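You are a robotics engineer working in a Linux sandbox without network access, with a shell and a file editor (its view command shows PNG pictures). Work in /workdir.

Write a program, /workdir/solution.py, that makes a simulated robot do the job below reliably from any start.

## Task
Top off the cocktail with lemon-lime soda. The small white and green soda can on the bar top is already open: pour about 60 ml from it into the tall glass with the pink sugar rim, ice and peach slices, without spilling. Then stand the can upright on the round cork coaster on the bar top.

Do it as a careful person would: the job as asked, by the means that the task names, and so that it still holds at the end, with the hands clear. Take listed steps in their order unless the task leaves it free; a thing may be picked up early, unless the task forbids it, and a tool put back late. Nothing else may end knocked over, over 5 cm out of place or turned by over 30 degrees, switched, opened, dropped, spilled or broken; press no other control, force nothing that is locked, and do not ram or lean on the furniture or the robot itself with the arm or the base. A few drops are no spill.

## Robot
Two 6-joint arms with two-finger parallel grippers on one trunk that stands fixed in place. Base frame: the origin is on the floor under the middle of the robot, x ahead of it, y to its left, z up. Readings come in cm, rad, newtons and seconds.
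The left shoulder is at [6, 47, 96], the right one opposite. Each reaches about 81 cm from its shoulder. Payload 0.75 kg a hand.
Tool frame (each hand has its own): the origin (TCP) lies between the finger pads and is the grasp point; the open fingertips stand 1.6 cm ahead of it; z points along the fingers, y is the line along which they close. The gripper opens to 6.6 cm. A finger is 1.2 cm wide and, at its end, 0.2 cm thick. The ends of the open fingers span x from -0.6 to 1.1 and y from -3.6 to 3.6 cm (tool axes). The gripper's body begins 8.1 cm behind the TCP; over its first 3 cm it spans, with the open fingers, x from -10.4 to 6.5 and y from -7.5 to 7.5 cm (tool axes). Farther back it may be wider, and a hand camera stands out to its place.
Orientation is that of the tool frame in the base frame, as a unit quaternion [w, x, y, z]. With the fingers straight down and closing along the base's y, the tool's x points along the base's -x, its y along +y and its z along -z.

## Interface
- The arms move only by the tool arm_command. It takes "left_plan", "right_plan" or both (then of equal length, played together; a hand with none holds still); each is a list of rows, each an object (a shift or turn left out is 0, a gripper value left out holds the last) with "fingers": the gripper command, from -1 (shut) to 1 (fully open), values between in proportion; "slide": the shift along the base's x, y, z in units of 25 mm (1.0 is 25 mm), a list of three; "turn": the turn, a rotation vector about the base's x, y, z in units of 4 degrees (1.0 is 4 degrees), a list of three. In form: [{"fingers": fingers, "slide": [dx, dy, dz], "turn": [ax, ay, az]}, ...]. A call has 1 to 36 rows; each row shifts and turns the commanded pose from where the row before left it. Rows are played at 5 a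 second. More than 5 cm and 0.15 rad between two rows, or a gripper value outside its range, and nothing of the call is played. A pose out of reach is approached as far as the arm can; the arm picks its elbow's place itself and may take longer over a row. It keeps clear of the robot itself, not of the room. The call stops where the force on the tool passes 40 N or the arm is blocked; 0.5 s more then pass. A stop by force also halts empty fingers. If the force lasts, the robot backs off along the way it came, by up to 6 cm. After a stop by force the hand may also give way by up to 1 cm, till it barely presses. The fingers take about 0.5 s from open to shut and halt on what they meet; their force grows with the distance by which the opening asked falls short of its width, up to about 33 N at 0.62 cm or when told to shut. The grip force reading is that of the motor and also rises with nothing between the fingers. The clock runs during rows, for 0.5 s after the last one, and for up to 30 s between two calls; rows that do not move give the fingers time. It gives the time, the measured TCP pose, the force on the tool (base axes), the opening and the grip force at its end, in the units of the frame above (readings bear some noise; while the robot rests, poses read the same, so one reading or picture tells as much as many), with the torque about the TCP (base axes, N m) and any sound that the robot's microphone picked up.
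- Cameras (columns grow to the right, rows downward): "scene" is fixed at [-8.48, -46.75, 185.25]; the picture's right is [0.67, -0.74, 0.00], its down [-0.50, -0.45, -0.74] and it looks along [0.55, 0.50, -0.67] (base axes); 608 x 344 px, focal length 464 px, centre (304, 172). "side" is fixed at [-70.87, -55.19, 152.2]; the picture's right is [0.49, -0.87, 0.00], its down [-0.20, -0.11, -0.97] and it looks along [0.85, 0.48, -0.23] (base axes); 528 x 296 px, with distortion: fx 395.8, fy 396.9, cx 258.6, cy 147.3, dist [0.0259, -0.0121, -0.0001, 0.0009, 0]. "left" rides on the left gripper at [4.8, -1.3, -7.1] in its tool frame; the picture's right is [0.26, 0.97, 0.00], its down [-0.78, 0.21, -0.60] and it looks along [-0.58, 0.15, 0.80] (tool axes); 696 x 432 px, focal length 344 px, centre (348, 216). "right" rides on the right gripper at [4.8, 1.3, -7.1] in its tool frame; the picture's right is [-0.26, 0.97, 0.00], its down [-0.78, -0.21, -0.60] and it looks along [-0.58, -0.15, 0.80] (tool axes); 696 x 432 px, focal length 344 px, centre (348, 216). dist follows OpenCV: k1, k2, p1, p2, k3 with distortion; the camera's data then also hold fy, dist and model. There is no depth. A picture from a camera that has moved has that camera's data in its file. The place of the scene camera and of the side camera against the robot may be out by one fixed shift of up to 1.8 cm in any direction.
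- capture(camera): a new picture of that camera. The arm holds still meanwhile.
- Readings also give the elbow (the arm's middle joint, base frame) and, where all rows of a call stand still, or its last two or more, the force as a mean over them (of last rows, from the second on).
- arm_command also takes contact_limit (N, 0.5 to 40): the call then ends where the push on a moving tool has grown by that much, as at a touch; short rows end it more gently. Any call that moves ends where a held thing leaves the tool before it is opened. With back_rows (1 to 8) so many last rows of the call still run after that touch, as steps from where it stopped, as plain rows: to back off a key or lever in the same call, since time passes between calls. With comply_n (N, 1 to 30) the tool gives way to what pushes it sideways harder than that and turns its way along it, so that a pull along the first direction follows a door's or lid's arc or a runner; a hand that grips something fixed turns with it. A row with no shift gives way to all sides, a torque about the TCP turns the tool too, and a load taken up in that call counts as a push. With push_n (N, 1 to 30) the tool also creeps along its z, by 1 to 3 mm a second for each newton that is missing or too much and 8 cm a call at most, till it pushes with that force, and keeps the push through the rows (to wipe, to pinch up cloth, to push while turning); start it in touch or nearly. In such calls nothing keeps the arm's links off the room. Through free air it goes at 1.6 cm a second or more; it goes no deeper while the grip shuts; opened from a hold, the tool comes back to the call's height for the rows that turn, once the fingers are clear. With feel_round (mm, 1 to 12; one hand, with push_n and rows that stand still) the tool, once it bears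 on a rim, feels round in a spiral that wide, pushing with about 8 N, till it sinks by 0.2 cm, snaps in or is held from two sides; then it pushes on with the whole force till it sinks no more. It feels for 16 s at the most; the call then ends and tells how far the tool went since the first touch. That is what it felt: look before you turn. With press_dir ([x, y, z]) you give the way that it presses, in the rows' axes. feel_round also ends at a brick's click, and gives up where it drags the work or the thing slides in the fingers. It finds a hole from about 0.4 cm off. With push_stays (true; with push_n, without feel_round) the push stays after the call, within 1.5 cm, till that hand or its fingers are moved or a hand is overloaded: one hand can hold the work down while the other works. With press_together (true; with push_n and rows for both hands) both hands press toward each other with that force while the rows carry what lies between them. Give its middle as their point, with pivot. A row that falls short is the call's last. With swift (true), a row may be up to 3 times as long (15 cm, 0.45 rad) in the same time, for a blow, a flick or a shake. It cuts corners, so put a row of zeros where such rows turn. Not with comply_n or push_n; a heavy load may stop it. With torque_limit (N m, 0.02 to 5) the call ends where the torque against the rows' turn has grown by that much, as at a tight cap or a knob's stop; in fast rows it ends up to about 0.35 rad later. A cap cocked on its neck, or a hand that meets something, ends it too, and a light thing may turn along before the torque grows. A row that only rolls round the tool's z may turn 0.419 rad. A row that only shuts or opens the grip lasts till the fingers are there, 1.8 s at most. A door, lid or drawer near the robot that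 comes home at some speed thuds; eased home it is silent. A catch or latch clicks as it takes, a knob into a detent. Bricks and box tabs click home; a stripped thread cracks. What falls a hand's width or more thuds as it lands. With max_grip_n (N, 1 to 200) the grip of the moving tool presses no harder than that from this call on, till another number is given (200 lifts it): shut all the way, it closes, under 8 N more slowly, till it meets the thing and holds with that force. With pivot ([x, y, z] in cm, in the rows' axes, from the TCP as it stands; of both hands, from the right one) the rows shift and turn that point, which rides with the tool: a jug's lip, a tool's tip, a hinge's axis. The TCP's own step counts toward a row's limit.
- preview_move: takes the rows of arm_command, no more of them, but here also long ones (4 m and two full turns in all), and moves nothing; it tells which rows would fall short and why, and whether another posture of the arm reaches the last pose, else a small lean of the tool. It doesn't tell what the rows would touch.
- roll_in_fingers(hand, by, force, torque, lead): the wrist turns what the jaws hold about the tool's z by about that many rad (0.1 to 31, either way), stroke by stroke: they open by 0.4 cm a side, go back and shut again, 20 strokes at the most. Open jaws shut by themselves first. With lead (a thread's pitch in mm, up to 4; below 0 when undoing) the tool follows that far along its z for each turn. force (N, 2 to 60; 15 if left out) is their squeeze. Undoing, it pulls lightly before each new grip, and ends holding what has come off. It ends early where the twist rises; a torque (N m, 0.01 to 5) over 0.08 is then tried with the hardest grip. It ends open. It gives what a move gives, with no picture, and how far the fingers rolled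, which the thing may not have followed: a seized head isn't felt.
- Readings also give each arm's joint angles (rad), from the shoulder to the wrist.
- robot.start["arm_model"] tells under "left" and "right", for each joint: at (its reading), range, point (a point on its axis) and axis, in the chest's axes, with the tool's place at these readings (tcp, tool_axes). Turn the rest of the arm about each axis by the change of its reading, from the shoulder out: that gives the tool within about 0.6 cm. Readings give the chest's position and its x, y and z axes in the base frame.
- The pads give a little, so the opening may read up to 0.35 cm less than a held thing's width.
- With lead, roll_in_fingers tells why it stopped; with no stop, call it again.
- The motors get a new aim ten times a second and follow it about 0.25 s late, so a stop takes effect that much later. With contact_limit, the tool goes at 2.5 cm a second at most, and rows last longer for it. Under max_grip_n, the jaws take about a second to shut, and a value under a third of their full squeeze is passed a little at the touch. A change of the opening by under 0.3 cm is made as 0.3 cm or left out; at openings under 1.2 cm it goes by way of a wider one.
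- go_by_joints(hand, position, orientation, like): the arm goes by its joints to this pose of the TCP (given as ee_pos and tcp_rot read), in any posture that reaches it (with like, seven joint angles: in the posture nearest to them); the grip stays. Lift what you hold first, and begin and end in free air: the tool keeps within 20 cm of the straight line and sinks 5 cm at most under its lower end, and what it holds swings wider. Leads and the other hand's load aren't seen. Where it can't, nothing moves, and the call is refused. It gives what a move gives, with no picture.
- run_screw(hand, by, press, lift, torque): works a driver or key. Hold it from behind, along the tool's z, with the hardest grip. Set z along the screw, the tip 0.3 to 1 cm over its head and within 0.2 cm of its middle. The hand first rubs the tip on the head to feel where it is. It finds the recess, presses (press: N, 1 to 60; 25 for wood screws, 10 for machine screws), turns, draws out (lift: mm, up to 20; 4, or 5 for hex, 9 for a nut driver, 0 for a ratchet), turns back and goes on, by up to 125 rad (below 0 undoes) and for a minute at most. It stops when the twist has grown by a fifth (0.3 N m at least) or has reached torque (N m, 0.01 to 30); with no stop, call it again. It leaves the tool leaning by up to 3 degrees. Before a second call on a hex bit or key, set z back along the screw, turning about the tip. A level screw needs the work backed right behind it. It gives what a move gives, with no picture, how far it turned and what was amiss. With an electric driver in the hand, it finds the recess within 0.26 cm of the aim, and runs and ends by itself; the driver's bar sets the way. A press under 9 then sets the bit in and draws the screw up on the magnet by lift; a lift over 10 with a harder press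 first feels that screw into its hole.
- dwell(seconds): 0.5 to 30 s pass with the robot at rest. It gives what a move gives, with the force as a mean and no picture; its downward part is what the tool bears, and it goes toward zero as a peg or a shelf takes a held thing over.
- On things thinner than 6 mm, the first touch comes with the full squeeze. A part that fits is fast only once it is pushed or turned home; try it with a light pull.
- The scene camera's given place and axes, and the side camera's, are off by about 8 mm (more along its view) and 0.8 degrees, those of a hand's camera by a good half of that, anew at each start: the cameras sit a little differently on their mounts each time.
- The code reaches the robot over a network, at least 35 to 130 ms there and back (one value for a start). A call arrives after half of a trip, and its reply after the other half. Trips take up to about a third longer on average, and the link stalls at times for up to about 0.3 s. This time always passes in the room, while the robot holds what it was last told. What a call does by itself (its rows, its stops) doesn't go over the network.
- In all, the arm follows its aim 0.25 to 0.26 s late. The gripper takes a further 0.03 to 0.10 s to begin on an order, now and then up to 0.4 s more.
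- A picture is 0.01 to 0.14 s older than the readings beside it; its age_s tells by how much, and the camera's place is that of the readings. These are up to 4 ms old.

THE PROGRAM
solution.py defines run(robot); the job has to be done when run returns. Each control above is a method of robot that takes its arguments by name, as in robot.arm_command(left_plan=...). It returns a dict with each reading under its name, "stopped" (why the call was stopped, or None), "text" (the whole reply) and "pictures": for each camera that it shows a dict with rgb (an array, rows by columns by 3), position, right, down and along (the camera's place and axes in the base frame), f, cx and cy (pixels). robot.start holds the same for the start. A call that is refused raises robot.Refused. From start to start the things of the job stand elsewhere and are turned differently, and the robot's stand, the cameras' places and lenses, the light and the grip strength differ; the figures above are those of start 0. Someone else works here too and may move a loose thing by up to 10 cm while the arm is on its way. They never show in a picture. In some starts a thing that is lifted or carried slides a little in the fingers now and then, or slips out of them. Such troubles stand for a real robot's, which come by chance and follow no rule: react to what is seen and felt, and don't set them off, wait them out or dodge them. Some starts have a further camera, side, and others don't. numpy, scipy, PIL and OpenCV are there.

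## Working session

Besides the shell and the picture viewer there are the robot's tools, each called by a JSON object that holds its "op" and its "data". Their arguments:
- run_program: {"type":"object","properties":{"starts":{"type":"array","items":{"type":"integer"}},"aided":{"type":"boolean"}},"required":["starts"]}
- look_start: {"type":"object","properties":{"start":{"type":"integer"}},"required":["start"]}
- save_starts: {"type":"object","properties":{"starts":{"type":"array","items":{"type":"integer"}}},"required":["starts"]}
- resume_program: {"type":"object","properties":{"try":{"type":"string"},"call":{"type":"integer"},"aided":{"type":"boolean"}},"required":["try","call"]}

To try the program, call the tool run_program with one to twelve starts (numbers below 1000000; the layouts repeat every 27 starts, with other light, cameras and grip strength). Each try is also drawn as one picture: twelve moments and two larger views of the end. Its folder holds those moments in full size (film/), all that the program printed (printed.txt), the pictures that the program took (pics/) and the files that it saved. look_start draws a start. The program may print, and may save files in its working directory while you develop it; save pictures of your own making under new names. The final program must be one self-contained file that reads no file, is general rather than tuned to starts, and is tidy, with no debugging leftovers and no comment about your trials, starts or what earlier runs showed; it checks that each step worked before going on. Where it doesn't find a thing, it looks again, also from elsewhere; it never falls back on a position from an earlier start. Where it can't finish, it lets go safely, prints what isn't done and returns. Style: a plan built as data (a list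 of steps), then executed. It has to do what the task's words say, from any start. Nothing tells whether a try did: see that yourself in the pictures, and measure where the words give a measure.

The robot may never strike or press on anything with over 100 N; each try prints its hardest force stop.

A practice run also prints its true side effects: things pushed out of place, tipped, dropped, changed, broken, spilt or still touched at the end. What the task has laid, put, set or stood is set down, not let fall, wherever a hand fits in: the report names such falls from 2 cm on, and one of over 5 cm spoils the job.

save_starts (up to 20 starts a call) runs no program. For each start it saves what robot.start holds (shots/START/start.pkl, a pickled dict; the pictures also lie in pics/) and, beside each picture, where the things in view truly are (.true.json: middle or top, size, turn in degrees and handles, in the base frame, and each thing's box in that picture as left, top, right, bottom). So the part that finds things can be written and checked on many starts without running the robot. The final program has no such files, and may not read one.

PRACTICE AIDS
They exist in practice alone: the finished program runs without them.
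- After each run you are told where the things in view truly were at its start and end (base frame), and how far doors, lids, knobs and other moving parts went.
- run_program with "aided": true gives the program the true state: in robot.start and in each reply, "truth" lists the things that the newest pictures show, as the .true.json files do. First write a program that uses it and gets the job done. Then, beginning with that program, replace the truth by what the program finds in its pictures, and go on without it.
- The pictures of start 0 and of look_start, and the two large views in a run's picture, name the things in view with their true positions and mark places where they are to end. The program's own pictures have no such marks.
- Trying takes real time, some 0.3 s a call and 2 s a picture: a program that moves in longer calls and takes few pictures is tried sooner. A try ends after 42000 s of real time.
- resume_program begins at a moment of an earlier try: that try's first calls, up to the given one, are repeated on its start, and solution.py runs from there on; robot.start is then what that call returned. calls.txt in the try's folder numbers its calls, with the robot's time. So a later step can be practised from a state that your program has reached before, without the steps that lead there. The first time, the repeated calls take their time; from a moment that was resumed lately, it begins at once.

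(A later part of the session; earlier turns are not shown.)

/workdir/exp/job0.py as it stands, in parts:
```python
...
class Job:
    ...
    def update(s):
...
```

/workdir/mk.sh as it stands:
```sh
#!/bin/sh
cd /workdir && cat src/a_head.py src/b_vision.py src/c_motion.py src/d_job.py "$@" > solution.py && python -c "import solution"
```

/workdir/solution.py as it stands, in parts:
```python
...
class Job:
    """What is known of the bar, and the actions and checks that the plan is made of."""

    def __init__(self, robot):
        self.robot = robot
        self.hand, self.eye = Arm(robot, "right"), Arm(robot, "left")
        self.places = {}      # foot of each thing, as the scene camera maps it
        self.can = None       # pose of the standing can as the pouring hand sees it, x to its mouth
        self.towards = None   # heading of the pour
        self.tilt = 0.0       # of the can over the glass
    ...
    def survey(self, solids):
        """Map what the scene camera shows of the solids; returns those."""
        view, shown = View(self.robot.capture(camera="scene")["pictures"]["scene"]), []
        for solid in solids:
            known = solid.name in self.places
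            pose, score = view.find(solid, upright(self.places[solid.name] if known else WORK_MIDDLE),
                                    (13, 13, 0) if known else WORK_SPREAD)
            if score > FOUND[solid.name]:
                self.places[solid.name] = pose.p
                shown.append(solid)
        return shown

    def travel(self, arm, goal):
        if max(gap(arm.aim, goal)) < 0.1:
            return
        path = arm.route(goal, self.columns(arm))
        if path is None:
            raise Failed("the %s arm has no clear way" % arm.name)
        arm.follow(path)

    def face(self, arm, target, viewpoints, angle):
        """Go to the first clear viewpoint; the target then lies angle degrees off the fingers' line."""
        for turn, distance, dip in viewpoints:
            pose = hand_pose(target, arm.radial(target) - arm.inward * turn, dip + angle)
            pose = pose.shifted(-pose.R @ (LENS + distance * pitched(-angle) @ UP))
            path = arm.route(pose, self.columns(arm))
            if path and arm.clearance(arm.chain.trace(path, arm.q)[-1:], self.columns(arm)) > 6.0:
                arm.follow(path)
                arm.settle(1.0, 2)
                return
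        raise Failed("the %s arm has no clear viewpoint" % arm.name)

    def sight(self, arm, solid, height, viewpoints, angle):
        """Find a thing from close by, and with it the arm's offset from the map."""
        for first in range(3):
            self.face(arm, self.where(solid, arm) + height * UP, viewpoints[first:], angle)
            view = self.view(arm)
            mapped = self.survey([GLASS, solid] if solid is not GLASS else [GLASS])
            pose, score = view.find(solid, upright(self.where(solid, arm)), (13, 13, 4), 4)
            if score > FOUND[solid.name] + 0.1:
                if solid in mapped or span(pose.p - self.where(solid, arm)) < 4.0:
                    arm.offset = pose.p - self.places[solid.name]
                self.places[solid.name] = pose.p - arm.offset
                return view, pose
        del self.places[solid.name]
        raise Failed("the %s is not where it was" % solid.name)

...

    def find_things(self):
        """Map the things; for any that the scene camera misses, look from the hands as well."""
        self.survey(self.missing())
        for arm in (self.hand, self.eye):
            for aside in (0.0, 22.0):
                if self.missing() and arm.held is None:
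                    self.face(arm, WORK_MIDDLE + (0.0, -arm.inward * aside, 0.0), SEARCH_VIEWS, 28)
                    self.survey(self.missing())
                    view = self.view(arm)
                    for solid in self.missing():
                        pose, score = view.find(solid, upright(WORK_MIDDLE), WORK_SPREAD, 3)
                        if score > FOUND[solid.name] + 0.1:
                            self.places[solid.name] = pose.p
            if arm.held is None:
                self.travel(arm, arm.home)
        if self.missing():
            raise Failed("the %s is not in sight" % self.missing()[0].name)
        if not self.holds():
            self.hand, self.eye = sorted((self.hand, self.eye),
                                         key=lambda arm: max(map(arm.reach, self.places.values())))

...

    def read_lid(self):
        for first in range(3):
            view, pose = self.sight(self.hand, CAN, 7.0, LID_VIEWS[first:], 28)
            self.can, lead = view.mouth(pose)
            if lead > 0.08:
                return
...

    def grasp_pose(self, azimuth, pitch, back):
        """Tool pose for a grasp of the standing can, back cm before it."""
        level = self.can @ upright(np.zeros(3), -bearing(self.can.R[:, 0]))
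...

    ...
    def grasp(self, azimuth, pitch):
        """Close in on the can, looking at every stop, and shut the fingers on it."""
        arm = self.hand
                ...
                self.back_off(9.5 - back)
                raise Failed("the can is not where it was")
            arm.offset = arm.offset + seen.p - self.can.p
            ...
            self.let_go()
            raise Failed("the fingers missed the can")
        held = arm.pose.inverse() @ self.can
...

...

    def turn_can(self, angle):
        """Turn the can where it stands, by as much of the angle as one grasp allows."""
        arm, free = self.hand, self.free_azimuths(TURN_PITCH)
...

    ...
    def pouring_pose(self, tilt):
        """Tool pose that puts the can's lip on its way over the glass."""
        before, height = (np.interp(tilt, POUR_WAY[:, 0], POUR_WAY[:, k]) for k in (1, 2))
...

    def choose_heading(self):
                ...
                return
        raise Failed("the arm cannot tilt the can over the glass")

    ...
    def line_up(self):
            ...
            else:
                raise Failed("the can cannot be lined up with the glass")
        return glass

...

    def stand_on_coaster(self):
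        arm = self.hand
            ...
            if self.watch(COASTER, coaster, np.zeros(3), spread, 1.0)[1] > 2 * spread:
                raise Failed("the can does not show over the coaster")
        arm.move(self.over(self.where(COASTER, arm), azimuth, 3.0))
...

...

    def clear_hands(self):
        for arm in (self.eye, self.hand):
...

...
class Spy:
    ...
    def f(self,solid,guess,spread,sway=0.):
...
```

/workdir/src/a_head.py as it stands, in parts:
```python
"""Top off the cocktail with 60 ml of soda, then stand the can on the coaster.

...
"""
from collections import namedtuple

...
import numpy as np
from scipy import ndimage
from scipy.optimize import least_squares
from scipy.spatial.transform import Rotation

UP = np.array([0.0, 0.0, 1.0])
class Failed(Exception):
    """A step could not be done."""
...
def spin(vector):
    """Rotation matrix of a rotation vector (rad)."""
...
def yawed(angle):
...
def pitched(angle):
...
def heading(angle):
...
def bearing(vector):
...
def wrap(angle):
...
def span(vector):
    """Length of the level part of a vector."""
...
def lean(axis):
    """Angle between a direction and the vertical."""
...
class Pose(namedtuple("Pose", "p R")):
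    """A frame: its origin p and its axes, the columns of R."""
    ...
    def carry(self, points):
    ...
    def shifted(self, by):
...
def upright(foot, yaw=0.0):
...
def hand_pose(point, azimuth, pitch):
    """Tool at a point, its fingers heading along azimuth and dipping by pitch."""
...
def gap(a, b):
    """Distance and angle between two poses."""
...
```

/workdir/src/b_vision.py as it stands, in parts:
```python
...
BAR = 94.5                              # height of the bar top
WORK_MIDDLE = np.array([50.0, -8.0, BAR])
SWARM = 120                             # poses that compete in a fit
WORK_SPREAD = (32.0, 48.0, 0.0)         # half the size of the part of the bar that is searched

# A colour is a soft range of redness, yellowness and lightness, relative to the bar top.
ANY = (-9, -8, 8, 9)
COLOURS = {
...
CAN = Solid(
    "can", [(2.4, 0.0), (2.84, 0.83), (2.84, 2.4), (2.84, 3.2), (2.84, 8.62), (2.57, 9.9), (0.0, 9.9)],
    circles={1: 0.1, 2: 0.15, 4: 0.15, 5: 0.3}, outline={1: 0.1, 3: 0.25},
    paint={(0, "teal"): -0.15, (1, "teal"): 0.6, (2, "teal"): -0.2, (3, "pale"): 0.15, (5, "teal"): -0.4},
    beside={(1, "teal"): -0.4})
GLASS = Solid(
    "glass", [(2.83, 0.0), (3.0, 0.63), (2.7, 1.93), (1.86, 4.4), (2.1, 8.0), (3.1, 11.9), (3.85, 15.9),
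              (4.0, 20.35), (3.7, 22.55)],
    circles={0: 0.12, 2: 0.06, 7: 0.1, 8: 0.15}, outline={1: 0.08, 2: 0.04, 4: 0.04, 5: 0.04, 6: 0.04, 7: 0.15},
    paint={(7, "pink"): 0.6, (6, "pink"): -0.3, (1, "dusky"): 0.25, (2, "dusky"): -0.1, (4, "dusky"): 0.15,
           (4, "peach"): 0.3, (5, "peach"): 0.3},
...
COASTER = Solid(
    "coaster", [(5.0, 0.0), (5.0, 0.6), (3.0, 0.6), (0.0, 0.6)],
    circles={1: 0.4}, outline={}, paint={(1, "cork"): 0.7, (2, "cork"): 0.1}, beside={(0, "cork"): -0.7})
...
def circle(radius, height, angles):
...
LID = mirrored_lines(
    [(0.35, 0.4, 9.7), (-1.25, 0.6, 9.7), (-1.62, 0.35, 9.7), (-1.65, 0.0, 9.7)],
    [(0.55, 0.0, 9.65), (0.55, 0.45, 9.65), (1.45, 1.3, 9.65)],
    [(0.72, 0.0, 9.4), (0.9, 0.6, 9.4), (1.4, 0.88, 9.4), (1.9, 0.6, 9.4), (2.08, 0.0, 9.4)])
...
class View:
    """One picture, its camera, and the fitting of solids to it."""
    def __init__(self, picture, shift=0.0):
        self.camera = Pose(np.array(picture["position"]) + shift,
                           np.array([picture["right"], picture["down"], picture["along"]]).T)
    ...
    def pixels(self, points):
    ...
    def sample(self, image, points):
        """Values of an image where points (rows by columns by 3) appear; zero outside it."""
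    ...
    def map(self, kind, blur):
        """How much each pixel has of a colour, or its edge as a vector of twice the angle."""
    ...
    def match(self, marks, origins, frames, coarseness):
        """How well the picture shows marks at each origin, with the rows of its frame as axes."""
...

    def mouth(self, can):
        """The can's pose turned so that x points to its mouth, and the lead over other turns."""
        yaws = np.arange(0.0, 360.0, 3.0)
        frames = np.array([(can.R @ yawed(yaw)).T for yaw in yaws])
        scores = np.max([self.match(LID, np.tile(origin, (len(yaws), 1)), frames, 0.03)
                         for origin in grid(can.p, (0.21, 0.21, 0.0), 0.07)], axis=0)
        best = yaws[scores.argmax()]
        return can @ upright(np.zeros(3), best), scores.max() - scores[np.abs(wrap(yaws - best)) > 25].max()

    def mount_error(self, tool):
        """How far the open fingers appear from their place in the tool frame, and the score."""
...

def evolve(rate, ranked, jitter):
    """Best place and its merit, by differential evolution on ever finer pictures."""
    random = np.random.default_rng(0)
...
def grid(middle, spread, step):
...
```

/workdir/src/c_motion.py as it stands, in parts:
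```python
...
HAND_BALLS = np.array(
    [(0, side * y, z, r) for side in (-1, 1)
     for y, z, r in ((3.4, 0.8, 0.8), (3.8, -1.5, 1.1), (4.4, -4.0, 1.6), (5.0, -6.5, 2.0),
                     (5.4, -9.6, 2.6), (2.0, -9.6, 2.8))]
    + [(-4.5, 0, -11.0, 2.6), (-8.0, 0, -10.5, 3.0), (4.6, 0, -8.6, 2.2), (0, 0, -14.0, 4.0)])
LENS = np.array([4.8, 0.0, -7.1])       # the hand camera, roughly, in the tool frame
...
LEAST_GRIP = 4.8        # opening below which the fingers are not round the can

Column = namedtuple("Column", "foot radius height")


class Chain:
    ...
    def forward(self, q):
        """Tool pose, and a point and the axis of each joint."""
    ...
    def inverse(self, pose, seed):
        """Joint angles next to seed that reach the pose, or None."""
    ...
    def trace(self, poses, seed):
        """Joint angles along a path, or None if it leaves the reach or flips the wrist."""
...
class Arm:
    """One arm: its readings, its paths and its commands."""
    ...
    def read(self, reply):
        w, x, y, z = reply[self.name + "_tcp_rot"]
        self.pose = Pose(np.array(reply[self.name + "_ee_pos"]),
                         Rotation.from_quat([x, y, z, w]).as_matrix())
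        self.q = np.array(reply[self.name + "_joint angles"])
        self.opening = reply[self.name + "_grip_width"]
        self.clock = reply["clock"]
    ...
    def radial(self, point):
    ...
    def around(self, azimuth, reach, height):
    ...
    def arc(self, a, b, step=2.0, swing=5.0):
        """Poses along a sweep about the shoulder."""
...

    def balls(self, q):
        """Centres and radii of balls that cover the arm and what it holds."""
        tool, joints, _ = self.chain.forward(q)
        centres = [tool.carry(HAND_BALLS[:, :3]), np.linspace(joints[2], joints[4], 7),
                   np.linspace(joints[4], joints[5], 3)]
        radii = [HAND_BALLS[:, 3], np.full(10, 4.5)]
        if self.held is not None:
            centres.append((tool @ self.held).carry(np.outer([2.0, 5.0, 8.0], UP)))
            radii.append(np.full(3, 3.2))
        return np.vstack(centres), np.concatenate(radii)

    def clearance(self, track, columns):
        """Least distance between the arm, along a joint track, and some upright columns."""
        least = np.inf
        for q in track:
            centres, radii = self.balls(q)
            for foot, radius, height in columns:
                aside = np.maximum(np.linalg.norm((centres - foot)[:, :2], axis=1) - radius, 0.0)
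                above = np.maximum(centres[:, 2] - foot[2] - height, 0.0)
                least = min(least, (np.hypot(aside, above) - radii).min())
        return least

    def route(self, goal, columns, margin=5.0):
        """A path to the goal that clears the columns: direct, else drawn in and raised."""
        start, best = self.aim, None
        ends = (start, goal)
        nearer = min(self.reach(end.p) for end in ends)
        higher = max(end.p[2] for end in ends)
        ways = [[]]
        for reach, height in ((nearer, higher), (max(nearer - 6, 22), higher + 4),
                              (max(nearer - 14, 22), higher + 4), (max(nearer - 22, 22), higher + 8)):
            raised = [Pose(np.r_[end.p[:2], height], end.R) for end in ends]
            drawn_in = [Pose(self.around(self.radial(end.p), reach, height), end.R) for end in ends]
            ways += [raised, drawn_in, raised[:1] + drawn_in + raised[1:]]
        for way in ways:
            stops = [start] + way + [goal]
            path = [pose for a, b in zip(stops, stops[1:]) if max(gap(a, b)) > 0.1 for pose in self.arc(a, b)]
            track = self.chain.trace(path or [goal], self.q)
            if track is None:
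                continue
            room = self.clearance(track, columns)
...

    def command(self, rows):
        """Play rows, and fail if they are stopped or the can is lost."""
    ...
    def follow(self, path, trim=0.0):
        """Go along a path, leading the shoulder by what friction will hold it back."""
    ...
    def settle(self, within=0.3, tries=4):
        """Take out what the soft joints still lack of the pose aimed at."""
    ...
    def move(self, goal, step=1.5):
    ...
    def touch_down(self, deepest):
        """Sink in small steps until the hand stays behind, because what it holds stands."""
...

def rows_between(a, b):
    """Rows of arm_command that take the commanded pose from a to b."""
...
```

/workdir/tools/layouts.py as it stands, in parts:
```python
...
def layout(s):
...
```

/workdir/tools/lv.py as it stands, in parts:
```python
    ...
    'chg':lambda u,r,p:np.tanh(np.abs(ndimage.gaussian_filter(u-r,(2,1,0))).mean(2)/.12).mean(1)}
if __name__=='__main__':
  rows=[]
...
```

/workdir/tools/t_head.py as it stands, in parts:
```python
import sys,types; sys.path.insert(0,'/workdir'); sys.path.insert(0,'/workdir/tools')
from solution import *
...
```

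```bash
cd /workdir && cp src/d_job.py src/old_d_job.txt && python - <<'E'
p='src/a_head.py'; s=open(p).read()
s=s.replace("from collections import namedtuple","from collections import Counter, namedtuple").replace("from scipy import ndimage\nfrom scipy.optimize import least_squares\n","from scipy.ndimage import gaussian_filter1d, uniform_filter1d\n")
open(p,'w').write(s.rstrip()+"\n")

p='src/b_vision.py'; s=open(p).read()
s=s.replace("WORK_SPREAD = (32.0, 48.0, 0.0)         # half the size of the part of the bar that is searched","WORK_SPREAD = (26.0, 48.0)              # half the size of the part of the bar that is searched")
s=s.replace('''SWARM = 120                             # poses that compete in a fit
''','').replace('''
# A colour is''','''SWARM = 120                             # poses that compete in a fit

# A colour is''')
a=s.index("    def mouth(self, can):"); b=s.index("    def mount_error")
s=s[:a]+'''    def mouth(self, can):
        """How well the can's lid fits with its mouth turned to each of the YAWS."""
        frames = np.array([(can.R @ yawed(yaw - bearing(can.R[:, 0]))).T for yaw in YAWS])
        return np.max([self.match(LID, np.tile(origin, (len(YAWS), 1)), frames, 0.03)
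                       for origin in grid(can.p, (0.21, 0.21, 0.0), 0.07)], axis=0)

'''+s[b:]
s=s.replace('''SWARM = 120 ''','''YAWS = np.arange(0.0, 360.0, 3.0)
SWARM = 120 ''')
s=s.replace('''def evolve(rate''','''class Gauge:
    """Reads the drink's level, which shows as a thin line round the glass, darker and less red."""

    HEIGHTS = np.arange(4.0, 18.0, 0.05)

    def __init__(self, view, glass):
        front = glass @ upright(np.zeros(3), bearing(glass.inverse().carry(view.camera.p)))
        radii = np.interp(self.HEIGHTS, *np.array(GLASS.profile).T[::-1])
        self.wall = front.carry(circle(radii[:, None], self.HEIGHTS[:, None], np.linspace(-1.25, 1.25, 48)))
        self.before = view.sample(view.log, self.wall)

    def level(self, view, lowest):
        """Height of a line, from lowest on, that is new since the first view; None if there is none."""
        now, marks = view.sample(view.log, self.wall), []
        for wall in (now, now - self.before):
            for shade, contrast in ((wall[..., 0], 0.03), (wall[..., 0] - wall[..., 1], 0.01)):
                dip = gaussian_filter1d(shade, 7.0, axis=0) - gaussian_filter1d(shade, 2.0, axis=0)
                marks.append(np.tanh(uniform_filter1d(dip, 3, axis=1) / contrast).mean(axis=1))
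        line = np.mean(marks, axis=0) * (self.HEIGHTS >= lowest)
        return self.HEIGHTS[line.argmax()] if line.max() > 0.48 else None


def evolve(rate''')
open(p,'w').write("\n\n"+s.strip()+"\n")

p='src/c_motion.py'; s=open(p).read()
s=s.replace('''
Column = namedtuple("Column", "foot radius height")
''','')
a=s.index("    def balls(self, q):"); b=s.index("    def command(self, rows):")
s=s[:a]+'''    def balls(self, q):
        """Balls that cover the arm and what it holds."""
        tool, joints, _ = self.chain.forward(q)
        balls = [np.c_[tool.carry(HAND_BALLS[:, :3]), HAND_BALLS[:, 3]],
                 ball_row(joints[2], joints[4], 4.5), ball_row(joints[4], joints[5], 4.5)]
        if self.held is not None:
            balls.append(ball_row(*(tool @ self.held).carry([2.5 * UP, 7.5 * UP]), 3.4))
        return np.vstack(balls)

    def clearance(self, track, obstacles):
        """Least distance between the arm, along a joint track, and some balls."""
        own = np.vstack([self.balls(q) for q in track])[:, None]
        return (np.linalg.norm(own[..., :3] - obstacles[:, :3], axis=2) - own[..., 3] - obstacles[:, 3]).min()

    def route(self, goal, obstacles, margin=6.0):
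        """A path to the goal that clears the obstacles: direct, else drawn in and raised."""
        start, best = self.aim, None
        ends = (start, goal)
        nearer = min(self.reach(end.p) for end in ends)
        higher = max(end.p[2] for end in ends)
        ways = [[]]
        for reach, height in ((nearer, higher), (max(nearer - 6, 22), higher + 4),
                              (max(nearer - 14, 22), higher + 4), (max(nearer - 22, 22), higher + 8)):
            raised = [Pose(np.r_[end.p[:2], height], end.R) for end in ends]
            drawn_in = [Pose(self.around(self.radial(end.p), reach, height), end.R) for end in ends]
            ways += [raised, drawn_in, raised[:1] + drawn_in + raised[1:]]
        for way in ways:
            stops = [start] + way + [goal]
            path = [pose for a, b in zip(stops, stops[1:]) if max(gap(a, b)) > 0.1 for pose in self.arc(a, b)]
            track = self.chain.trace(path or [goal], self.q)
            if track is None:
                continue
            room = self.clearance(track, obstacles)
            if best is None or room > best[0]:
                best = (room, path or [goal])
            if room >= min(margin, self.clearance([self.q, track[-1]], obstacles) - 0.2):
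                break
        if best is not None and best[0] > min(1.0, self.clearance([self.q], obstacles) - 0.2):
            return best[1]
        return None

'''+s[b:]
s=s.replace('''def rows_between(a, b):''','''def ball_row(a, b, radius):
    """Balls (x, y, z, radius) from one point to another."""
    centres = np.linspace(a, b, int(np.linalg.norm(b - a) / (0.7 * radius)) + 2)
    return np.c_[centres, np.full(len(centres), radius)]


def rows_between(a, b):''')
open(p,'w').write("\n\n"+s.strip()+"\n")
E
cat > src/d_job.py <<'E'


# ---------------------------------------------------------------- the job

AMOUNT = 60.0
RIM = 22.6                              # height of the glass
LIP = np.array([2.5, 0.0, 9.9])         # where the soda leaves the can, in the can's frame
GRIP_HEIGHT = 5.3
POUR_PITCH, TURN_PITCH = 30.0, 48.0     # dip of the fingers in a grasp to pour, and to turn the can
MOUTH_ASIDE = 84.0                      # turn from the fingers' heading to the mouth, for pouring
LAST_TILT = 88.0
FLOW = 4.5                              # ml that the can gives for one more degree, at the most
FOUND = {"can": 0.66, "glass": 0.72, "coaster": 0.5}   # least score of a true find

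# The drink's level in the glass, between the ice, and the soda added at that level.
LEVELS, VOLUMES = np.array([(5.7, 0), (8.7, 22), (10.2, 40), (11.5, 57), (13.0, 82), (18.0, 190)]).T

# The lip's way over the glass: tilt of the can, distance before the middle, height over the rim.
POUR_WAY = np.array([(0, 11.0, 6.0), (14, 7.0, 6.5), (25, 3.2, 7.0), (32, 2.4, 6.9), (40, 2.4, 6.2),
                     (50, 2.4, 5.4), (60, 2.4, 4.8), (75, 2.2, 4.4), (90, 2.0, 4.2)])

# A viewpoint: turn from the arm's own direction, distance, and dip of the line of sight.
BAR_VIEWS = [(0, 44, 35), (0, 38, 42), (0, 32, 52), (0, 52, 30), (0, 60, 26)]
LID_VIEWS = [(0, 24, 48), (25, 26, 45), (-20, 26, 45), (0, 27, 42), (0, 31, 36), (0, 36, 32)]
COASTER_VIEWS = [(0, 29, 32), (0, 34, 30), (20, 32, 32), (-20, 32, 32), (0, 40, 28), (0, 46, 26)]


class Job:
    """What is known of the bar, and the actions and checks that the plan is made of."""

    def __init__(self, robot):
        self.robot = robot
        self.hand, self.eye = Arm(robot, "right"), Arm(robot, "left")
        self.places = {}      # foot of each thing, as the scene camera maps it
        self.can = None       # pose of the standing can as the pouring hand sees it, x to its mouth
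        self.towards = None   # heading of the pour
        self.tilt = 0.0       # of the can over the glass
        self.poured = 0.0
        self.placed = False   # the can was seen to stand on the coaster

    # ---- checks

    def missing(self):
        return [solid for solid in (GLASS, CAN, COASTER) if solid.name not in self.places]

    def holds(self):
        return self.hand.held is not None

    def topped_off(self):
        return self.poured >= AMOUNT - 5.0

    def hands_clear(self):
        return not self.holds() and all(gap(arm.pose, arm.home)[0] < 5.0 for arm in (self.hand, self.eye))

    # ---- getting about

    def where(self, solid, arm):
        return self.places[solid.name] + arm.offset

    def obstacles(self, arm, can=True):
        other = self.eye if arm is self.hand else self.hand
        balls = [other.balls(other.q)]
        if "glass" in self.places:
            balls.append(ball_row(*self.where(GLASS, arm) + np.outer((2.0, 21.0), UP), 4.2))
        if can and "can" in self.places and not self.holds():
            balls.append(ball_row(*self.where(CAN, arm) + np.outer((2.5, 7.5), UP), 3.4))
        return np.vstack(balls)

    def travel(self, arm, goal):
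        if max(gap(arm.aim, goal)) > 0.1:
            path = arm.route(goal, self.obstacles(arm))
            if path is None:
                raise Failed("the %s arm has no clear way" % arm.name)
            arm.follow(path)

    def face(self, arm, target, viewpoints, angle):
        """Go to the first clear viewpoint; the target then lies angle degrees off the fingers' line."""
        for turn, distance, dip in viewpoints:
            pose = hand_pose(target, arm.radial(target) - arm.inward * turn, dip + angle)
            pose = pose.shifted(-pose.R @ (LENS + distance * pitched(-angle) @ UP))
            path = arm.reach(pose.p) > 18.0 and arm.route(pose, self.obstacles(arm))
            if path and arm.clearance(arm.chain.trace(path, arm.q)[-1:], self.obstacles(arm)) > 6.0:
                arm.follow(path)
                arm.settle(1.0, 2)
                return
        raise Failed("the %s arm has no clear viewpoint" % arm.name)

    def clear_hands(self):
        for arm in (self.eye, self.hand):
            self.travel(arm, arm.home)

    # ---- looking

    def view(self, arm):
        picture = self.robot.capture(camera=arm.name)["pictures"][arm.name]
        return View(picture, arm.pose.R @ arm.mount)

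    def seek(self, view, solid, offset, depth, sway):
        """A thing's pose near its mapped place, or anywhere if it has none; None if it does not show."""
        place = self.places.get(solid.name)
        middle, spread = (WORK_MIDDLE, WORK_SPREAD) if place is None else (place, (14.0, 14.0))
        pose, score = view.find(solid, upright(middle + offset), (*spread, depth), sway)
        return pose if score > FOUND[solid.name] + 0.1 * (sway > 0) else None

    def note(self, solid, foot):
        self.places[solid.name] = np.r_[foot[:2], BAR]

    def survey(self, solids):
        """Map what the scene camera shows of the solids; returns those."""
        view, shown = View(self.robot.capture(camera="scene")["pictures"]["scene"]), []
        for solid in solids:
            pose = self.seek(view, solid, 0.0, 0.0, 0.0)
            if pose is not None:
                self.note(solid, pose.p)
                shown.append(solid)
        return shown

    def look_over(self, arm, target):
        """Map what a hand's camera shows of the bar; a thing mapped before gives the arm's offset."""
        self.face(arm, target + 7.0 * UP, BAR_VIEWS, 30)
        view, anchors = self.view(arm), self.survey([GLASS, CAN, COASTER])
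        seen = [(solid, self.seek(view, solid, arm.offset, 3.0, 3.0)) for solid in (GLASS, COASTER, CAN)]
        seen = [(solid, pose) for solid, pose in seen if pose is not None and not (solid is CAN and self.holds())]
        arm.offset = next((pose.p - self.places[solid.name] for solid, pose in seen if solid in anchors), arm.offset)
        for solid, pose in seen:
            self.note(solid, pose.p - arm.offset)

    def find_things(self):
        """Map the things with the scene camera and from each free hand, and choose the hand to pour."""
        self.survey(self.missing())
        for arm in (self.eye, self.hand):
            if arm.held is None:
                self.look_over(arm, np.mean(list(self.places.values()) or [WORK_MIDDLE], axis=0))
                for aside in (-22.0, 22.0):
                    if self.missing():
                        self.look_over(arm, WORK_MIDDLE + (-8.0, arm.inward * aside, 0.0))
                self.travel(arm, arm.home)
        if self.missing():
            raise Failed("the %s is not in sight" % self.missing()[0].name)
        if not self.holds():
            self.hand, self.eye = sorted((self.hand, self.eye),
                                         key=lambda arm: max(map(arm.reach, self.places.values())))

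    def sight(self, arm, solid, height, viewpoints, angle):
        """Find a thing from close by, following it if it was moved; returns the view and its pose."""
        for first in (0, 0, 1, 2):
            expected = self.where(solid, arm)
            self.face(arm, expected + height * UP, viewpoints[first:], angle)
            view, anchors = self.view(arm), self.survey([GLASS] if solid is GLASS else [GLASS, solid])
            pose = self.seek(view, solid, arm.offset, 4.0, 4.0)
            if pose is not None:
                if solid in anchors or span(pose.p - expected) < 4.0:
                    arm.offset = pose.p - self.places[solid.name]
                self.note(solid, pose.p - arm.offset)
                if span(pose.p - expected) < 4.0:
                    return view, pose
        del self.places[solid.name]
        raise Failed("the %s is not where it was" % solid.name)

    def watch(self, solid, standing, point, spread, gain):
        """Look at the held can beside a standing thing, and correct the hand by what a point of the
        can is out. Returns the view and the size of that error, which is endless if the can is hidden."""
        view, arm = self.view(self.eye), self.hand
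        seen, score = view.find(solid, standing, (3.0, 3.0, 1.0), 1.0)
        if score < FOUND[solid.name] or span(seen.p - standing.p) > 1.5:
            raise Failed("the %s is not where it was" % solid.name)
        frame, felt = standing @ upright(-self.where(solid, arm)), arm.pose @ arm.held
        can, score = view.find(CAN, frame @ felt, (spread,) * 3, 4.0)
        if score < FOUND["can"]:
            return view, np.inf
        error = (frame.inverse() @ can).carry(point) - felt.carry(point)
        arm.offset = arm.offset - gain * error
        return view, np.linalg.norm(error)

    # ---- taking the can

    def read_lid(self):
        """Find the can and its mouth, from more sides as long as the lid is in doubt."""
        scores = np.zeros(len(YAWS))
        for first in range(4):
            view, pose = self.sight(self.hand, CAN, 7.0, LID_VIEWS[first:], 28)
            scores += view.mouth(pose)
            yaw = YAWS[scores.argmax()]
            self.can = pose @ upright(np.zeros(3), yaw)
            if scores.max() - scores[np.abs(wrap(YAWS - yaw)) > 25].max() > 0.1:
                return

    def grasp_pose(self, azimuth, pitch, back):
        """Tool pose for a grasp of the standing can, back cm before it."""
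        level = self.can @ upright(np.zeros(3), -bearing(self.can.R[:, 0]))
        return level @ hand_pose(GRIP_HEIGHT * UP + (0.5 - back) * heading(azimuth), azimuth, pitch)

    def free_azimuths(self, pitch):
        """Headings from which the can may be grasped with room to spare, and the easiest of them."""
        arm, free = self.hand, []
        for turn in range(-20 if pitch > POUR_PITCH else 20, 71, 5):
            azimuth = arm.radial(self.can.p) - arm.inward * turn
            before, grasp = (self.grasp_pose(azimuth, pitch, back) for back in (9.5, 0.0))
            seed = arm.chain.trace(arm.arc(arm.aim, before.shifted(10 * UP), 6, 15), arm.q)
            track = seed and arm.chain.trace([before.shifted(5 * UP), before, grasp, grasp.shifted(7 * UP)], seed[-1])
            if track and arm.clearance(track, self.obstacles(arm, can=False)) > 3.0:
                free.append(azimuth)
        if not free:
            raise Failed("there is no room for the hand beside the can's place")
        return np.array(free), min(free, key=lambda azimuth: abs(azimuth - arm.radial(self.can.p) + arm.inward * 30))

    def grasp(self, azimuth, pitch):
        """Close in on the can, looking at every stop, and shut the fingers on it."""
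        arm = self.hand
        self.travel(arm, self.grasp_pose(azimuth, max(pitch, 40), 9.5).shifted(8 * UP))
        for back, raised, allowed in ((9.5, 2.0, 4.5), (5.5, 0.0, 2.5), (4.0, 0.0, 1.0)):
            arm.move(self.grasp_pose(azimuth, max(pitch, 20 * raised), back).shifted(raised * UP))
            arm.settle(0.3 + 0.2 * raised)
            view = self.view(arm)
            if raised:
                error, score = view.mount_error(arm.pose)
                if score > 0.55:
                    arm.mount = arm.mount - error
                    view.camera = view.camera.shifted(-arm.pose.R @ error)
            seen, score = view.find(CAN, self.can, (5, 5, 3) if raised else (3, 3, 1.5), 4 if raised else 2)
            if score < 0.85 or span(seen.p - self.can.p) > allowed:
                self.back_off(9.5 - back)
                raise Failed("the can is not where it was")
            arm.offset = arm.offset + seen.p - self.can.p
            self.can = seen
        arm.move(self.grasp_pose(azimuth, pitch, 0.0), 0.7)
        arm.settle()
        arm.grip(-1)
        if arm.opening < LEAST_GRIP:
            raise Failed("the fingers missed the can")
        held = arm.pose.inverse() @ self.can
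        arm.held = held.shifted([0.0, -held.carry(GRIP_HEIGHT * UP)[1], 0.0])

    def turn_can(self, angle):
        """Turn the can where it stands, by as much of the angle as one grasp allows."""
        arm, (free, easiest) = self.hand, self.free_azimuths(TURN_PITCH)
        angle = np.clip(angle, -np.ptp(free), np.ptp(free))
        middle = np.clip(easiest, free.min() + abs(angle) / 2, free.max() - abs(angle) / 2)
        self.grasp(middle - angle / 2, TURN_PITCH)
        arm.move(arm.aim.shifted(2.5 * UP), 0.7)
        lifted = arm.aim @ arm.held
        arm.follow([lifted @ upright(np.zeros(3), turn) @ arm.held.inverse()
                    for turn in np.linspace(0.0, angle, int(abs(angle) / 3) + 2)[1:]])
        self.set_down(2.5)

    def take_can(self):
        """Lift the can; before the pour, with its mouth beside the finger that will lie below."""
        arm = self.hand
        for _ in range(5):
            self.read_lid()
            free, easiest = self.free_azimuths(POUR_PITCH)
            wanted = easiest if self.topped_off() else bearing(self.can.R[:, 0]) - arm.inward * MOUTH_ASIDE
            nearest = free[np.abs(wrap(free - wanted)).argmin()]
            if abs(wrap(nearest - wanted)) <= 10:
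                self.can = self.can @ upright(np.zeros(3), nearest - wanted)
                self.grasp(nearest, POUR_PITCH)
                arm.move(arm.aim.shifted(6 * UP), 0.8)
                return
            self.turn_can(wrap(easiest - wanted))
        raise Failed("the can's mouth cannot be turned the right way")

    # ---- pouring

    def pouring_pose(self, tilt):
        """Tool pose that puts the can's lip on its way over the glass."""
        before, height = (np.interp(tilt, POUR_WAY[:, 0], POUR_WAY[:, k]) for k in (1, 2))
        lip = self.where(GLASS, self.hand) + (RIM + height) * UP - before * heading(self.towards)
        axes = yawed(self.towards) @ pitched(tilt)
        return Pose(lip - axes @ LIP, axes) @ self.hand.held.inverse()

    def approach_glass(self, raised):
        """Pick a heading in which the arm can go through the whole tilt, and wait short of the glass."""
        arm = self.hand
        for turn in (35, 28, 21, 14, 7, 0, -10, -20):
            self.towards = arm.radial(self.where(GLASS, arm)) + arm.inward * (MOUTH_ASIDE - turn)
            waiting = self.pouring_pose(0).shifted(raised * UP - 3.0 * heading(self.towards))
            outward = 2.0 * heading(arm.radial(waiting.p)) + UP
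            way = [self.pouring_pose(tilt).shifted(outward) for tilt in np.linspace(0, LAST_TILT, 18)]
            path = arm.route(waiting, self.obstacles(arm))
            if path and arm.chain.trace(path + way, arm.q):
                arm.follow(path)
                return
        raise Failed("the arm cannot tilt the can over the glass")

    def tilt_to(self, tilt, step=1.5):
        way = [self.pouring_pose(angle) for angle in np.linspace(self.tilt, tilt, int(abs(tilt - self.tilt) / step) + 2)]
        self.tilt = max(self.tilt, tilt)
        self.hand.follow(self.hand.line(self.hand.aim, way[0], 0.7)[:-1] + way[1:])
        self.tilt = tilt

    def line_up(self):
        """Bring the can's lip to the glass under the other hand's camera; returns that view and the glass in it."""
        eye = self.eye
        self.survey([GLASS])
        self.approach_glass(7.0)
        turn = np.clip(abs(wrap(self.towards - eye.radial(self.where(GLASS, eye)))) - 124.0, 0.0, 35.0)
        viewpoints = [(share * turn, distance, 3) for share in (1.0, 0.6, 0.0) for distance in (33, 37, 42, 48)]
        self.sight(eye, GLASS, 15.5, viewpoints, 36)
        self.approach_glass(1.0)
        glass = self.sight(eye, GLASS, 15.5, viewpoints, 36)[1]
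        glass = self.view(eye).find(GLASS, glass, (1.0, 1.0, 1.0), 2.0)[0]
        if self.watch(GLASS, glass, LIP, 6.0, 1.0)[1] == np.inf:
            raise Failed("the can does not show beside the glass")
        for tilt in (0, 14, 22):
            for _ in range(4):
                self.tilt_to(tilt, 2.5)
                self.hand.settle()
                view, error = self.watch(GLASS, glass, LIP, 2.5, 0.7)
                if error < 1.0:
                    break
            else:
                raise Failed("the can cannot be lined up with the glass")
        return view, glass

    def pour(self):
        """Tilt step by step, ever more finely, until the level shows the amount."""
        view, glass = self.line_up()
        gauge, first = Gauge(view, glass), np.interp(self.poured, VOLUMES, LEVELS)
        level = first
        while self.poured < AMOUNT - 2.0 and self.tilt < LAST_TILT:
            step = np.clip(0.9 * (AMOUNT - self.poured) / FLOW, 0.7, 3.5)
            self.tilt_to(min(self.tilt + step, LAST_TILT))
            self.robot.dwell(seconds=1.0)
            seen = gauge.level(self.watch(GLASS, glass, LIP, 1.5, 0.4)[0], level - 0.3)
            if seen is not None:
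                level, self.poured = seen, np.interp(seen, LEVELS, VOLUMES)
            elif level > first + 0.5:
                self.poured += 0.8 * FLOW * step
        self.tilt_to(0.0, 2.5)
        seen = gauge.level(self.view(self.eye), level - 0.3)
        if seen is not None:
            self.poured = np.interp(seen, LEVELS, VOLUMES)

    # ---- leaving the can

    def back_off(self, distance):
        arm = self.hand
        arm.move(arm.aim.shifted(-distance * heading(bearing(arm.aim.R[:, 2])) + UP), 1.0)
        arm.move(arm.aim.shifted(8 * UP))

    def let_go(self):
        arm = self.hand
        if self.holds():
            self.note(CAN, (arm.pose @ arm.held).p - arm.offset)
        arm.held = None
        arm.grip(1)
        self.back_off(8.0)

    def set_down(self, height):
        """Lower the can from about this height until it stands, and let go."""
        self.hand.move(self.hand.aim.shifted((1.3 - height) * UP), 0.5)
        self.hand.touch_down(6.0)
        self.let_go()

    def hover(self, solid, height, azimuth=None):
        """Hold the can upright over a thing's place; returns the heading of the fingers."""
        arm, foot = self.hand, self.where(solid, self.hand)
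        grip = upright(np.zeros(3), -bearing(arm.held.R[2])) @ arm.held.inverse()
        if azimuth is None:
            self.can = upright(foot)
            azimuth = self.free_azimuths(POUR_PITCH)[1]
            self.travel(arm, upright(foot + height * UP, azimuth) @ grip)
        else:
            arm.move(upright(foot + height * UP, azimuth) @ grip)
        arm.settle()
        return azimuth

    def stand_on_coaster(self):
        coaster, azimuth = self.sight(self.eye, COASTER, 4.0, COASTER_VIEWS, 34)[1], None
        for height, spread in ((8.0, 6.0), (4.0, 2.5), (3.0, 1.5)):
            azimuth = self.hover(COASTER, height, azimuth)
            if self.watch(COASTER, coaster, np.zeros(3), spread, 1.0)[1] == np.inf:
                raise Failed("the can does not show over the coaster")
        self.hover(COASTER, 3.0, azimuth)
        self.set_down(2.4)
        view = self.view(self.eye)
        coaster, cork = view.find(COASTER, coaster, (3.0, 3.0, 0.3), 1.0)
        can, score = view.find(CAN, coaster.shifted(0.6 * UP), (5.0, 5.0, 0.5), 2.0)
        self.placed = cork > 0.35 and score > FOUND["can"] and span(can.p - coaster.p) < 2.2
        if not self.placed:
            raise Failed("the can does not stand well on the coaster")

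    # ---- setbacks

    def recover(self):
        """Get the can upright and the hand free of the bar, and the other hand out of its way."""
        arm = self.hand
        if self.holds() and self.tilt > 0.0:
            arm.offset = arm.offset + UP
            self.tilt_to(0.0, 2.5)
        self.tilt = 0.0
        low = arm.aim.p[2] < BAR + arm.offset[2] + 10.0
        if self.holds() and low:
            arm.move(arm.aim.shifted(5 * UP), 0.8)
        elif not self.holds() and (low or arm.opening < 6.2):
            self.let_go()
        self.travel(self.eye, self.eye.home)

    def put_back(self):
        """Stand the can where it was taken from."""
        if self.holds():
            self.hover(CAN, 4.0)
            self.set_down(3.0)


# ---------------------------------------------------------------- the plan

Step = namedtuple("Step", "task action done")
PLAN = [
    Step("find the glass, the can and the coaster", Job.find_things, lambda job: not job.missing()),
    Step("take the can", Job.take_can, lambda job: job.holds() or job.placed),
    Step("pour 60 ml into the glass", Job.pour, Job.topped_off),
    Step("stand the can on the coaster", Job.stand_on_coaster, lambda job: job.placed),
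    Step("clear the hands", Job.clear_hands, lambda job: job.placed and job.hands_clear()),
]
ATTEMPTS = 6


def attempt(job, action):
    """Do an action; returns whether it went through."""
    try:
        action(job)
        return True
    except (Failed, job.robot.Refused) as trouble:
        print("Setback: %s." % trouble)
        return False


def run(robot):
    """Always work on the first step whose check fails, so that what is undone is done again."""
    job, attempts = Job(robot), Counter()
    while True:
        left = [step for step in PLAN if not step.done(job)]
        if not left or attempts[left[0]] == ATTEMPTS:
            break
        attempts[left[0]] += 1
        if not attempt(job, left[0].action):
            attempt(job, Job.recover)
    print("About %.0f ml of soda are in the glass." % job.poured)
    if left:
        attempt(job, Job.put_back)
        attempt(job, Job.clear_hands)
        print("Not done: %s." % "; ".join(step.task for step in left))
E
cat > tools/fake.py <<'E'
"""Offline kinematic check with stubbed vision."""
import sys,types,time; sys.path.insert(0,'/workdir'); sys.path.insert(0,'/workdir/tools')
import solution as S
from solution import *
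from layouts import layout
np.set_printoptions(precision=1,suppress=True,linewidth=200)
class Fake:
    class Refused(Exception): pass
    def __init__(s,L,events=()):
        s.L=L; s.start=L['start']; s.arms={n:Arm(s,n) for n in('left','right')}; s.tag=''; s.calls=0; s.t=0
        s.things={'glass':upright(L['glass']),'coaster':upright(L['coaster']),'can':upright(L['can'],L['mouth'])}; s.worst={}; s.maxtilt=0; s.events=list(events); s.notes=[]
        s.other=np.vstack([ball_row(p+2*UP,p+(h-r/2)*UP,r) if r<8 else np.vstack([np.r_[p+7*heading(a)+9*UP,3.5] for a in range(0,360,30)]) for p,r,h in L['other'].values()])
    def reply(s,stopped=None):
        o={'stopped':stopped,'clock':s.t}
        for n,a in s.arms.items():
            x,y,z,w=Rotation.from_matrix(a.pose.R).as_quat(); o.update({n+'_ee_pos':a.pose.p,n+'_tcp_rot':[w,x,y,z],n+'_joint angles':a.q,n+'_grip_width':a.opening})
        return o
    def rec(s,k,v):
        if v<s.worst.get(k,(99,))[0]: s.worst[k]=(v,s.tag)
    def arm_command(s,**k):
        (n,rows),=k.items(); n=n[:-5]; a=s.arms[n]; b=s.arms['left' if n=='right' else 'right']; s.calls+=1
        for e in list(s.events):
            if e(s,a)==True:
                s.events.remove(e)
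                if a.held is None and a.opening<6: a.commanded=a.pose; return s.reply('the held thing left the tool')
        for r in rows:
            s.t+=.2
            if 'fingers' in r:
                if r['fingers']>0:
                    a.opening=6.59
                    if a.held is not None: c=s.things['can']; s.things['can']=upright(c.p,bearing(c.R[:,0]))
                    a.held=None
                elif np.linalg.norm(s.things['can'].carry(5.3*UP)-a.pose.p)<2: a.opening=5.4; a.held=a.pose.inverse()@s.things['can']
                else: a.opening=0
                continue
            a.commanded=Pose(a.commanded.p+2.5*np.array(r['slide']),spin(np.radians(4)*np.array(r['turn']))@a.commanded.R); a.pose=a.commanded
            if a.held is not None:
                c=a.pose@a.held; floor=BAR+0.6*(span(c.p-s.things['coaster'].p)<5); a.pose=a.pose.shifted(max(0,floor-c.p[2])*UP); s.things['can']=c=a.pose@a.held; s.maxtilt=max(s.maxtilt,lean(c.R[:,2]))
            q=a.chain.inverse(a.pose,a.q); assert q is not None,'unreachable'; s.rec('jump',-np.abs(q-a.q).max()); a.q=q
            s.rec('arm',a.clearance([q],b.balls(b.q))); s.rec('things',a.clearance([q],s.other)); B=a.balls(q)[:len(HAND_BALLS)+5]; s.rec('bar',(B[:,2]-B[:,3]).min()-BAR)
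            g=s.things['glass'].p
            if lean(s.things['can'].R[:,2])<4 or a.held is None: s.rec('glass',a.clearance([q],ball_row(g+2*UP,g+21*UP,4.2)))
            if a.held is None and s.tag not in('grasp','let_go','recover') and b.held is None: c=s.things['can'].p; s.rec('can',a.clearance([q],ball_row(c+2.5*UP,c+7.5*UP,3.4)))
        return s.reply()
    def dwell(s,seconds): s.t+=seconds
    def capture(s,camera):
        p=dict(s.start['pictures'][camera],robot=s,cam=camera)
        if camera!='scene':
            a=s.arms[camera]; h=Arm(s,camera).pose; c=a.pose@h.inverse()@Pose(np.array(p['position']),np.array([p['right'],p['down'],p['along']]).T); p.update(position=c.p,right=c.R[:,0],down=c.R[:,1],along=c.R[:,2])
        return {'pictures':{camera:p}}
def init(v,p,shift=0.):
    v.camera=Pose(np.array(p['position'])+shift,np.array([p['right'],p['down'],p['along']]).T); v.focal,v.centre=p['f'],np.array([p['cx'],p['cy']]); v.r=p['robot']; v.cam=p['cam']; v.size=p['rgb'].shape[1::-1]
def find(v,solid,guess,spread,sway=0.):
    t=v.r.things[solid.name]; px=v.pixels(t.carry([UP*.5,UP*(solid.profile[-1][1]-.5)]))
    ok=(px>0).all() and (px<v.size).all() and (np.abs(t.p-guess.p)<=np.array(spread)+.7).all() and not(v.cam=='scene' and solid.name in v.r.hidden)
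    if v.r.tag=='look_over' and v.cam!='scene': v.r.notes.append(v.cam[0]+solid.name[:2]+'-+'[int(ok)])
    if not ok: return guess,0.2
    ax=np.cross(guess.R[:,2],t.R[:,2]); return Pose(t.p,spin(ax)@guess.R),1.1
View.__init__=init; View.find=find; View.mount_error=lambda v,t:(np.zeros(3),.8)
View.mouth=lambda v,c:np.exp(-(wrap(YAWS-bearing(v.r.things['can'].R[:,0]))/10)**2)
Gauge.__init__=lambda g,v,G:None
Gauge.level=lambda g,v,low:np.interp(max(0,v.r.maxtilt-v.r.onset)*3.7,VOLUMES,LEVELS)
S.SHOULDER_LAG=S.LOAD_SAG=0
for n in('look_over','read_lid','grasp','turn_can','let_go','take_can','approach_glass','line_up','pour','stand_on_coaster','clear_hands','recover','find_things','put_back'):
    def wrapit(f,n):
        def g(j,*a,**k):
            old=j.robot.tag; j.robot.tag=n; j.robot.job=j
            if n=='turn_can': j.robot.notes.append('T')
            try:
                r=f(j,*a,**k)
                if n=='line_up': j.robot.notes.append('rel%.0f d%.0f'%(abs(wrap(j.towards-bearing(r[1].p-r[0].camera.p))),span(r[1].p-r[0].camera.p)))
                return r
            finally: j.robot.tag=old
        return g
    setattr(Job,n,wrapit(getattr(Job,n),n))
S.PLAN[:]=[s._replace(action=getattr(Job,s.action.__name__)) for s in S.PLAN]
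def go(s,events=(),hidden=(),onset=62,L=None):
    r=Fake(L or layout(s),events); r.hidden=hidden; r.onset=onset; out=[]; S.print=lambda *a:out.append(a[0])
    S.run(r); off=span(r.things['can'].p-r.things['coaster'].p)
    print(s,r.job.hand.name[0],'%.0fs'%r.t,'off %.1f'%off,' '.join(r.notes),'|',' '.join('%s %.1f(%s)'%(k,v,t[:6]) for k,(v,t) in r.worst.items() if v<{'arm':8,'things':5,'bar':2.5,'glass':3.5,'can':3,'jump':-.25}[k]),[o for o in out if not o.startswith(('About 5','About 6'))] or '',flush=True)
if __name__=='__main__':
    for s in range(int(sys.argv[1]),27,2): go(s)
E
./mk.sh && (python tools/fake.py 0 > /tmp/f0 2>&1 & python tools/fake.py 1 > /tmp/f1 2>&1; wait; cat /tmp/f0 /tmp/f1 | sort -n | cut -c1-260)
```

```text
0 r 160s off 0.0 lgl+ lco+ lca+ rgl+ rco+ rca+ T T rel122 d33 | arm 7.3(pour) 
1 r 132s off 0.0 lgl+ lco+ lca+ rgl+ rco+ rca+ T rel122 d33 | arm 6.0(stand_) 
2 r 155s off 0.0 lgl+ lco- lca+ rgl+ rco+ rca+ T T rel122 d33 | arm 7.3(pour) 
3 l 138s off 0.0 lgl+ lco+ lca+ rgl+ rco+ rca- T rel122 d33 | arm 7.3(pour) 
4 r 162s off 0.0 lgl+ lco+ lca+ rgl+ rco+ rca+ T T rel122 d33 | arm 6.7(stand_) 
5 r 156s off 0.0 lgl+ lco+ lca+ rgl+ rco+ rca+ T T rel122 d33 | arm 5.7(stand_) 
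6 r 130s off 0.0 lgl+ lco+ lca+ rgl+ rco+ rca+ T rel122 d33 | arm 7.3(pour) 
7 r 207s off 24.0 lgl+ lco+ lca+ rgl+ rco+ rca+ T rel122 d33 | arm 7.3(pour) things -1.2(put_ba) ["Setback: there is no room for the hand beside the can's place.", "Setback: there is no room for the hand beside the can's place.", "Setback: there is no room for
8 l 86s off 16.7 lgl+ lco+ lca+ rgl+ rco+ rca+ T T |  ['Setback: the arm cannot tilt the can over the glass.', 'Setback: the arm cannot tilt the can over the glass.', 'Setback: the arm cannot tilt the can over the glass.', 'Setback: the arm cannot tilt the can
9 r 110s off 0.0 lgl+ lco+ lca+ rgl+ rco+ rca+ rel122 d33 | arm 6.8(stand_) 
10 r 159s off 0.0 lgl+ lco+ lca+ rgl+ rco+ rca+ T T rel122 d33 | arm 7.3(pour) 
11 r 111s off 0.0 lgl+ lco+ lca+ rgl+ rco+ rca+ rel122 d33 | arm 6.4(stand_) 
12 r 134s off 0.0 lgl+ lco+ lca+ rgl+ rco+ rca+ T rel122 d33 | arm 6.8(stand_) 
13 r 136s off 0.0 lgl+ lco+ lca+ rgl+ rco+ rca+ T rel122 d33 | arm 5.4(stand_) 
14 r 115s off 0.0 lgl+ lco+ lca+ rgl+ rco+ rca+ rel122 d33 | arm 7.3(pour) 
15 r 112s off 0.0 lgl+ lco+ lca+ rgl+ rco+ rca+ rel122 d33 | arm 6.8(stand_) 
16 r 140s off 0.0 lgl+ lco+ lca+ rgl+ rco+ rca+ T rel122 d33 | arm 6.6(stand_) 
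17 r 130s off 0.0 lgl+ lco- lca+ rgl+ rco+ rca+ T rel122 d33 | arm 7.3(pour) 
18 r 134s off 0.0 lgl+ lco+ lca+ rgl+ rco+ rca+ T rel122 d33 | arm 7.3(pour) 
19 r 130s off 0.0 lgl+ lco+ lca+ rgl+ rco+ rca+ T rel122 d33 | arm 6.1(stand_) 
20 r 138s off 0.0 lgl+ lco+ lca+ rgl+ rco+ rca+ T rel122 d33 | arm 7.2(stand_) 
21 r 158s off 0.0 lgl+ lco+ lca+ rgl+ rco+ rca+ T T rel122 d33 | arm 7.3(pour) 
22 r 134s off 0.0 lgl+ lco+ lca+ rgl+ rco+ rca+ T rel122 d33 | arm 6.2(stand_) 
23 r 130s off 0.0 lgl+ lco+ lca+ rgl+ rco+ rca+ T rel122 d33 | arm 5.5(stand_) 
24 r 107s off 0.0 lgl+ lco+ lca+ rgl+ rco+ rca+ rel122 d33 | arm 7.3(pour) 
25 r 160s off 0.0 lgl+ lco+ lca+ rgl+ rco+ rca+ T T rel122 d33 | arm 6.0(stand_) 
26 r 132s off 0.0 lgl+ lco+ lca+ rgl+ rco+ rca+ T rel122 d33 | arm 7.3(pour) glass 3.3(turn_c) 
```

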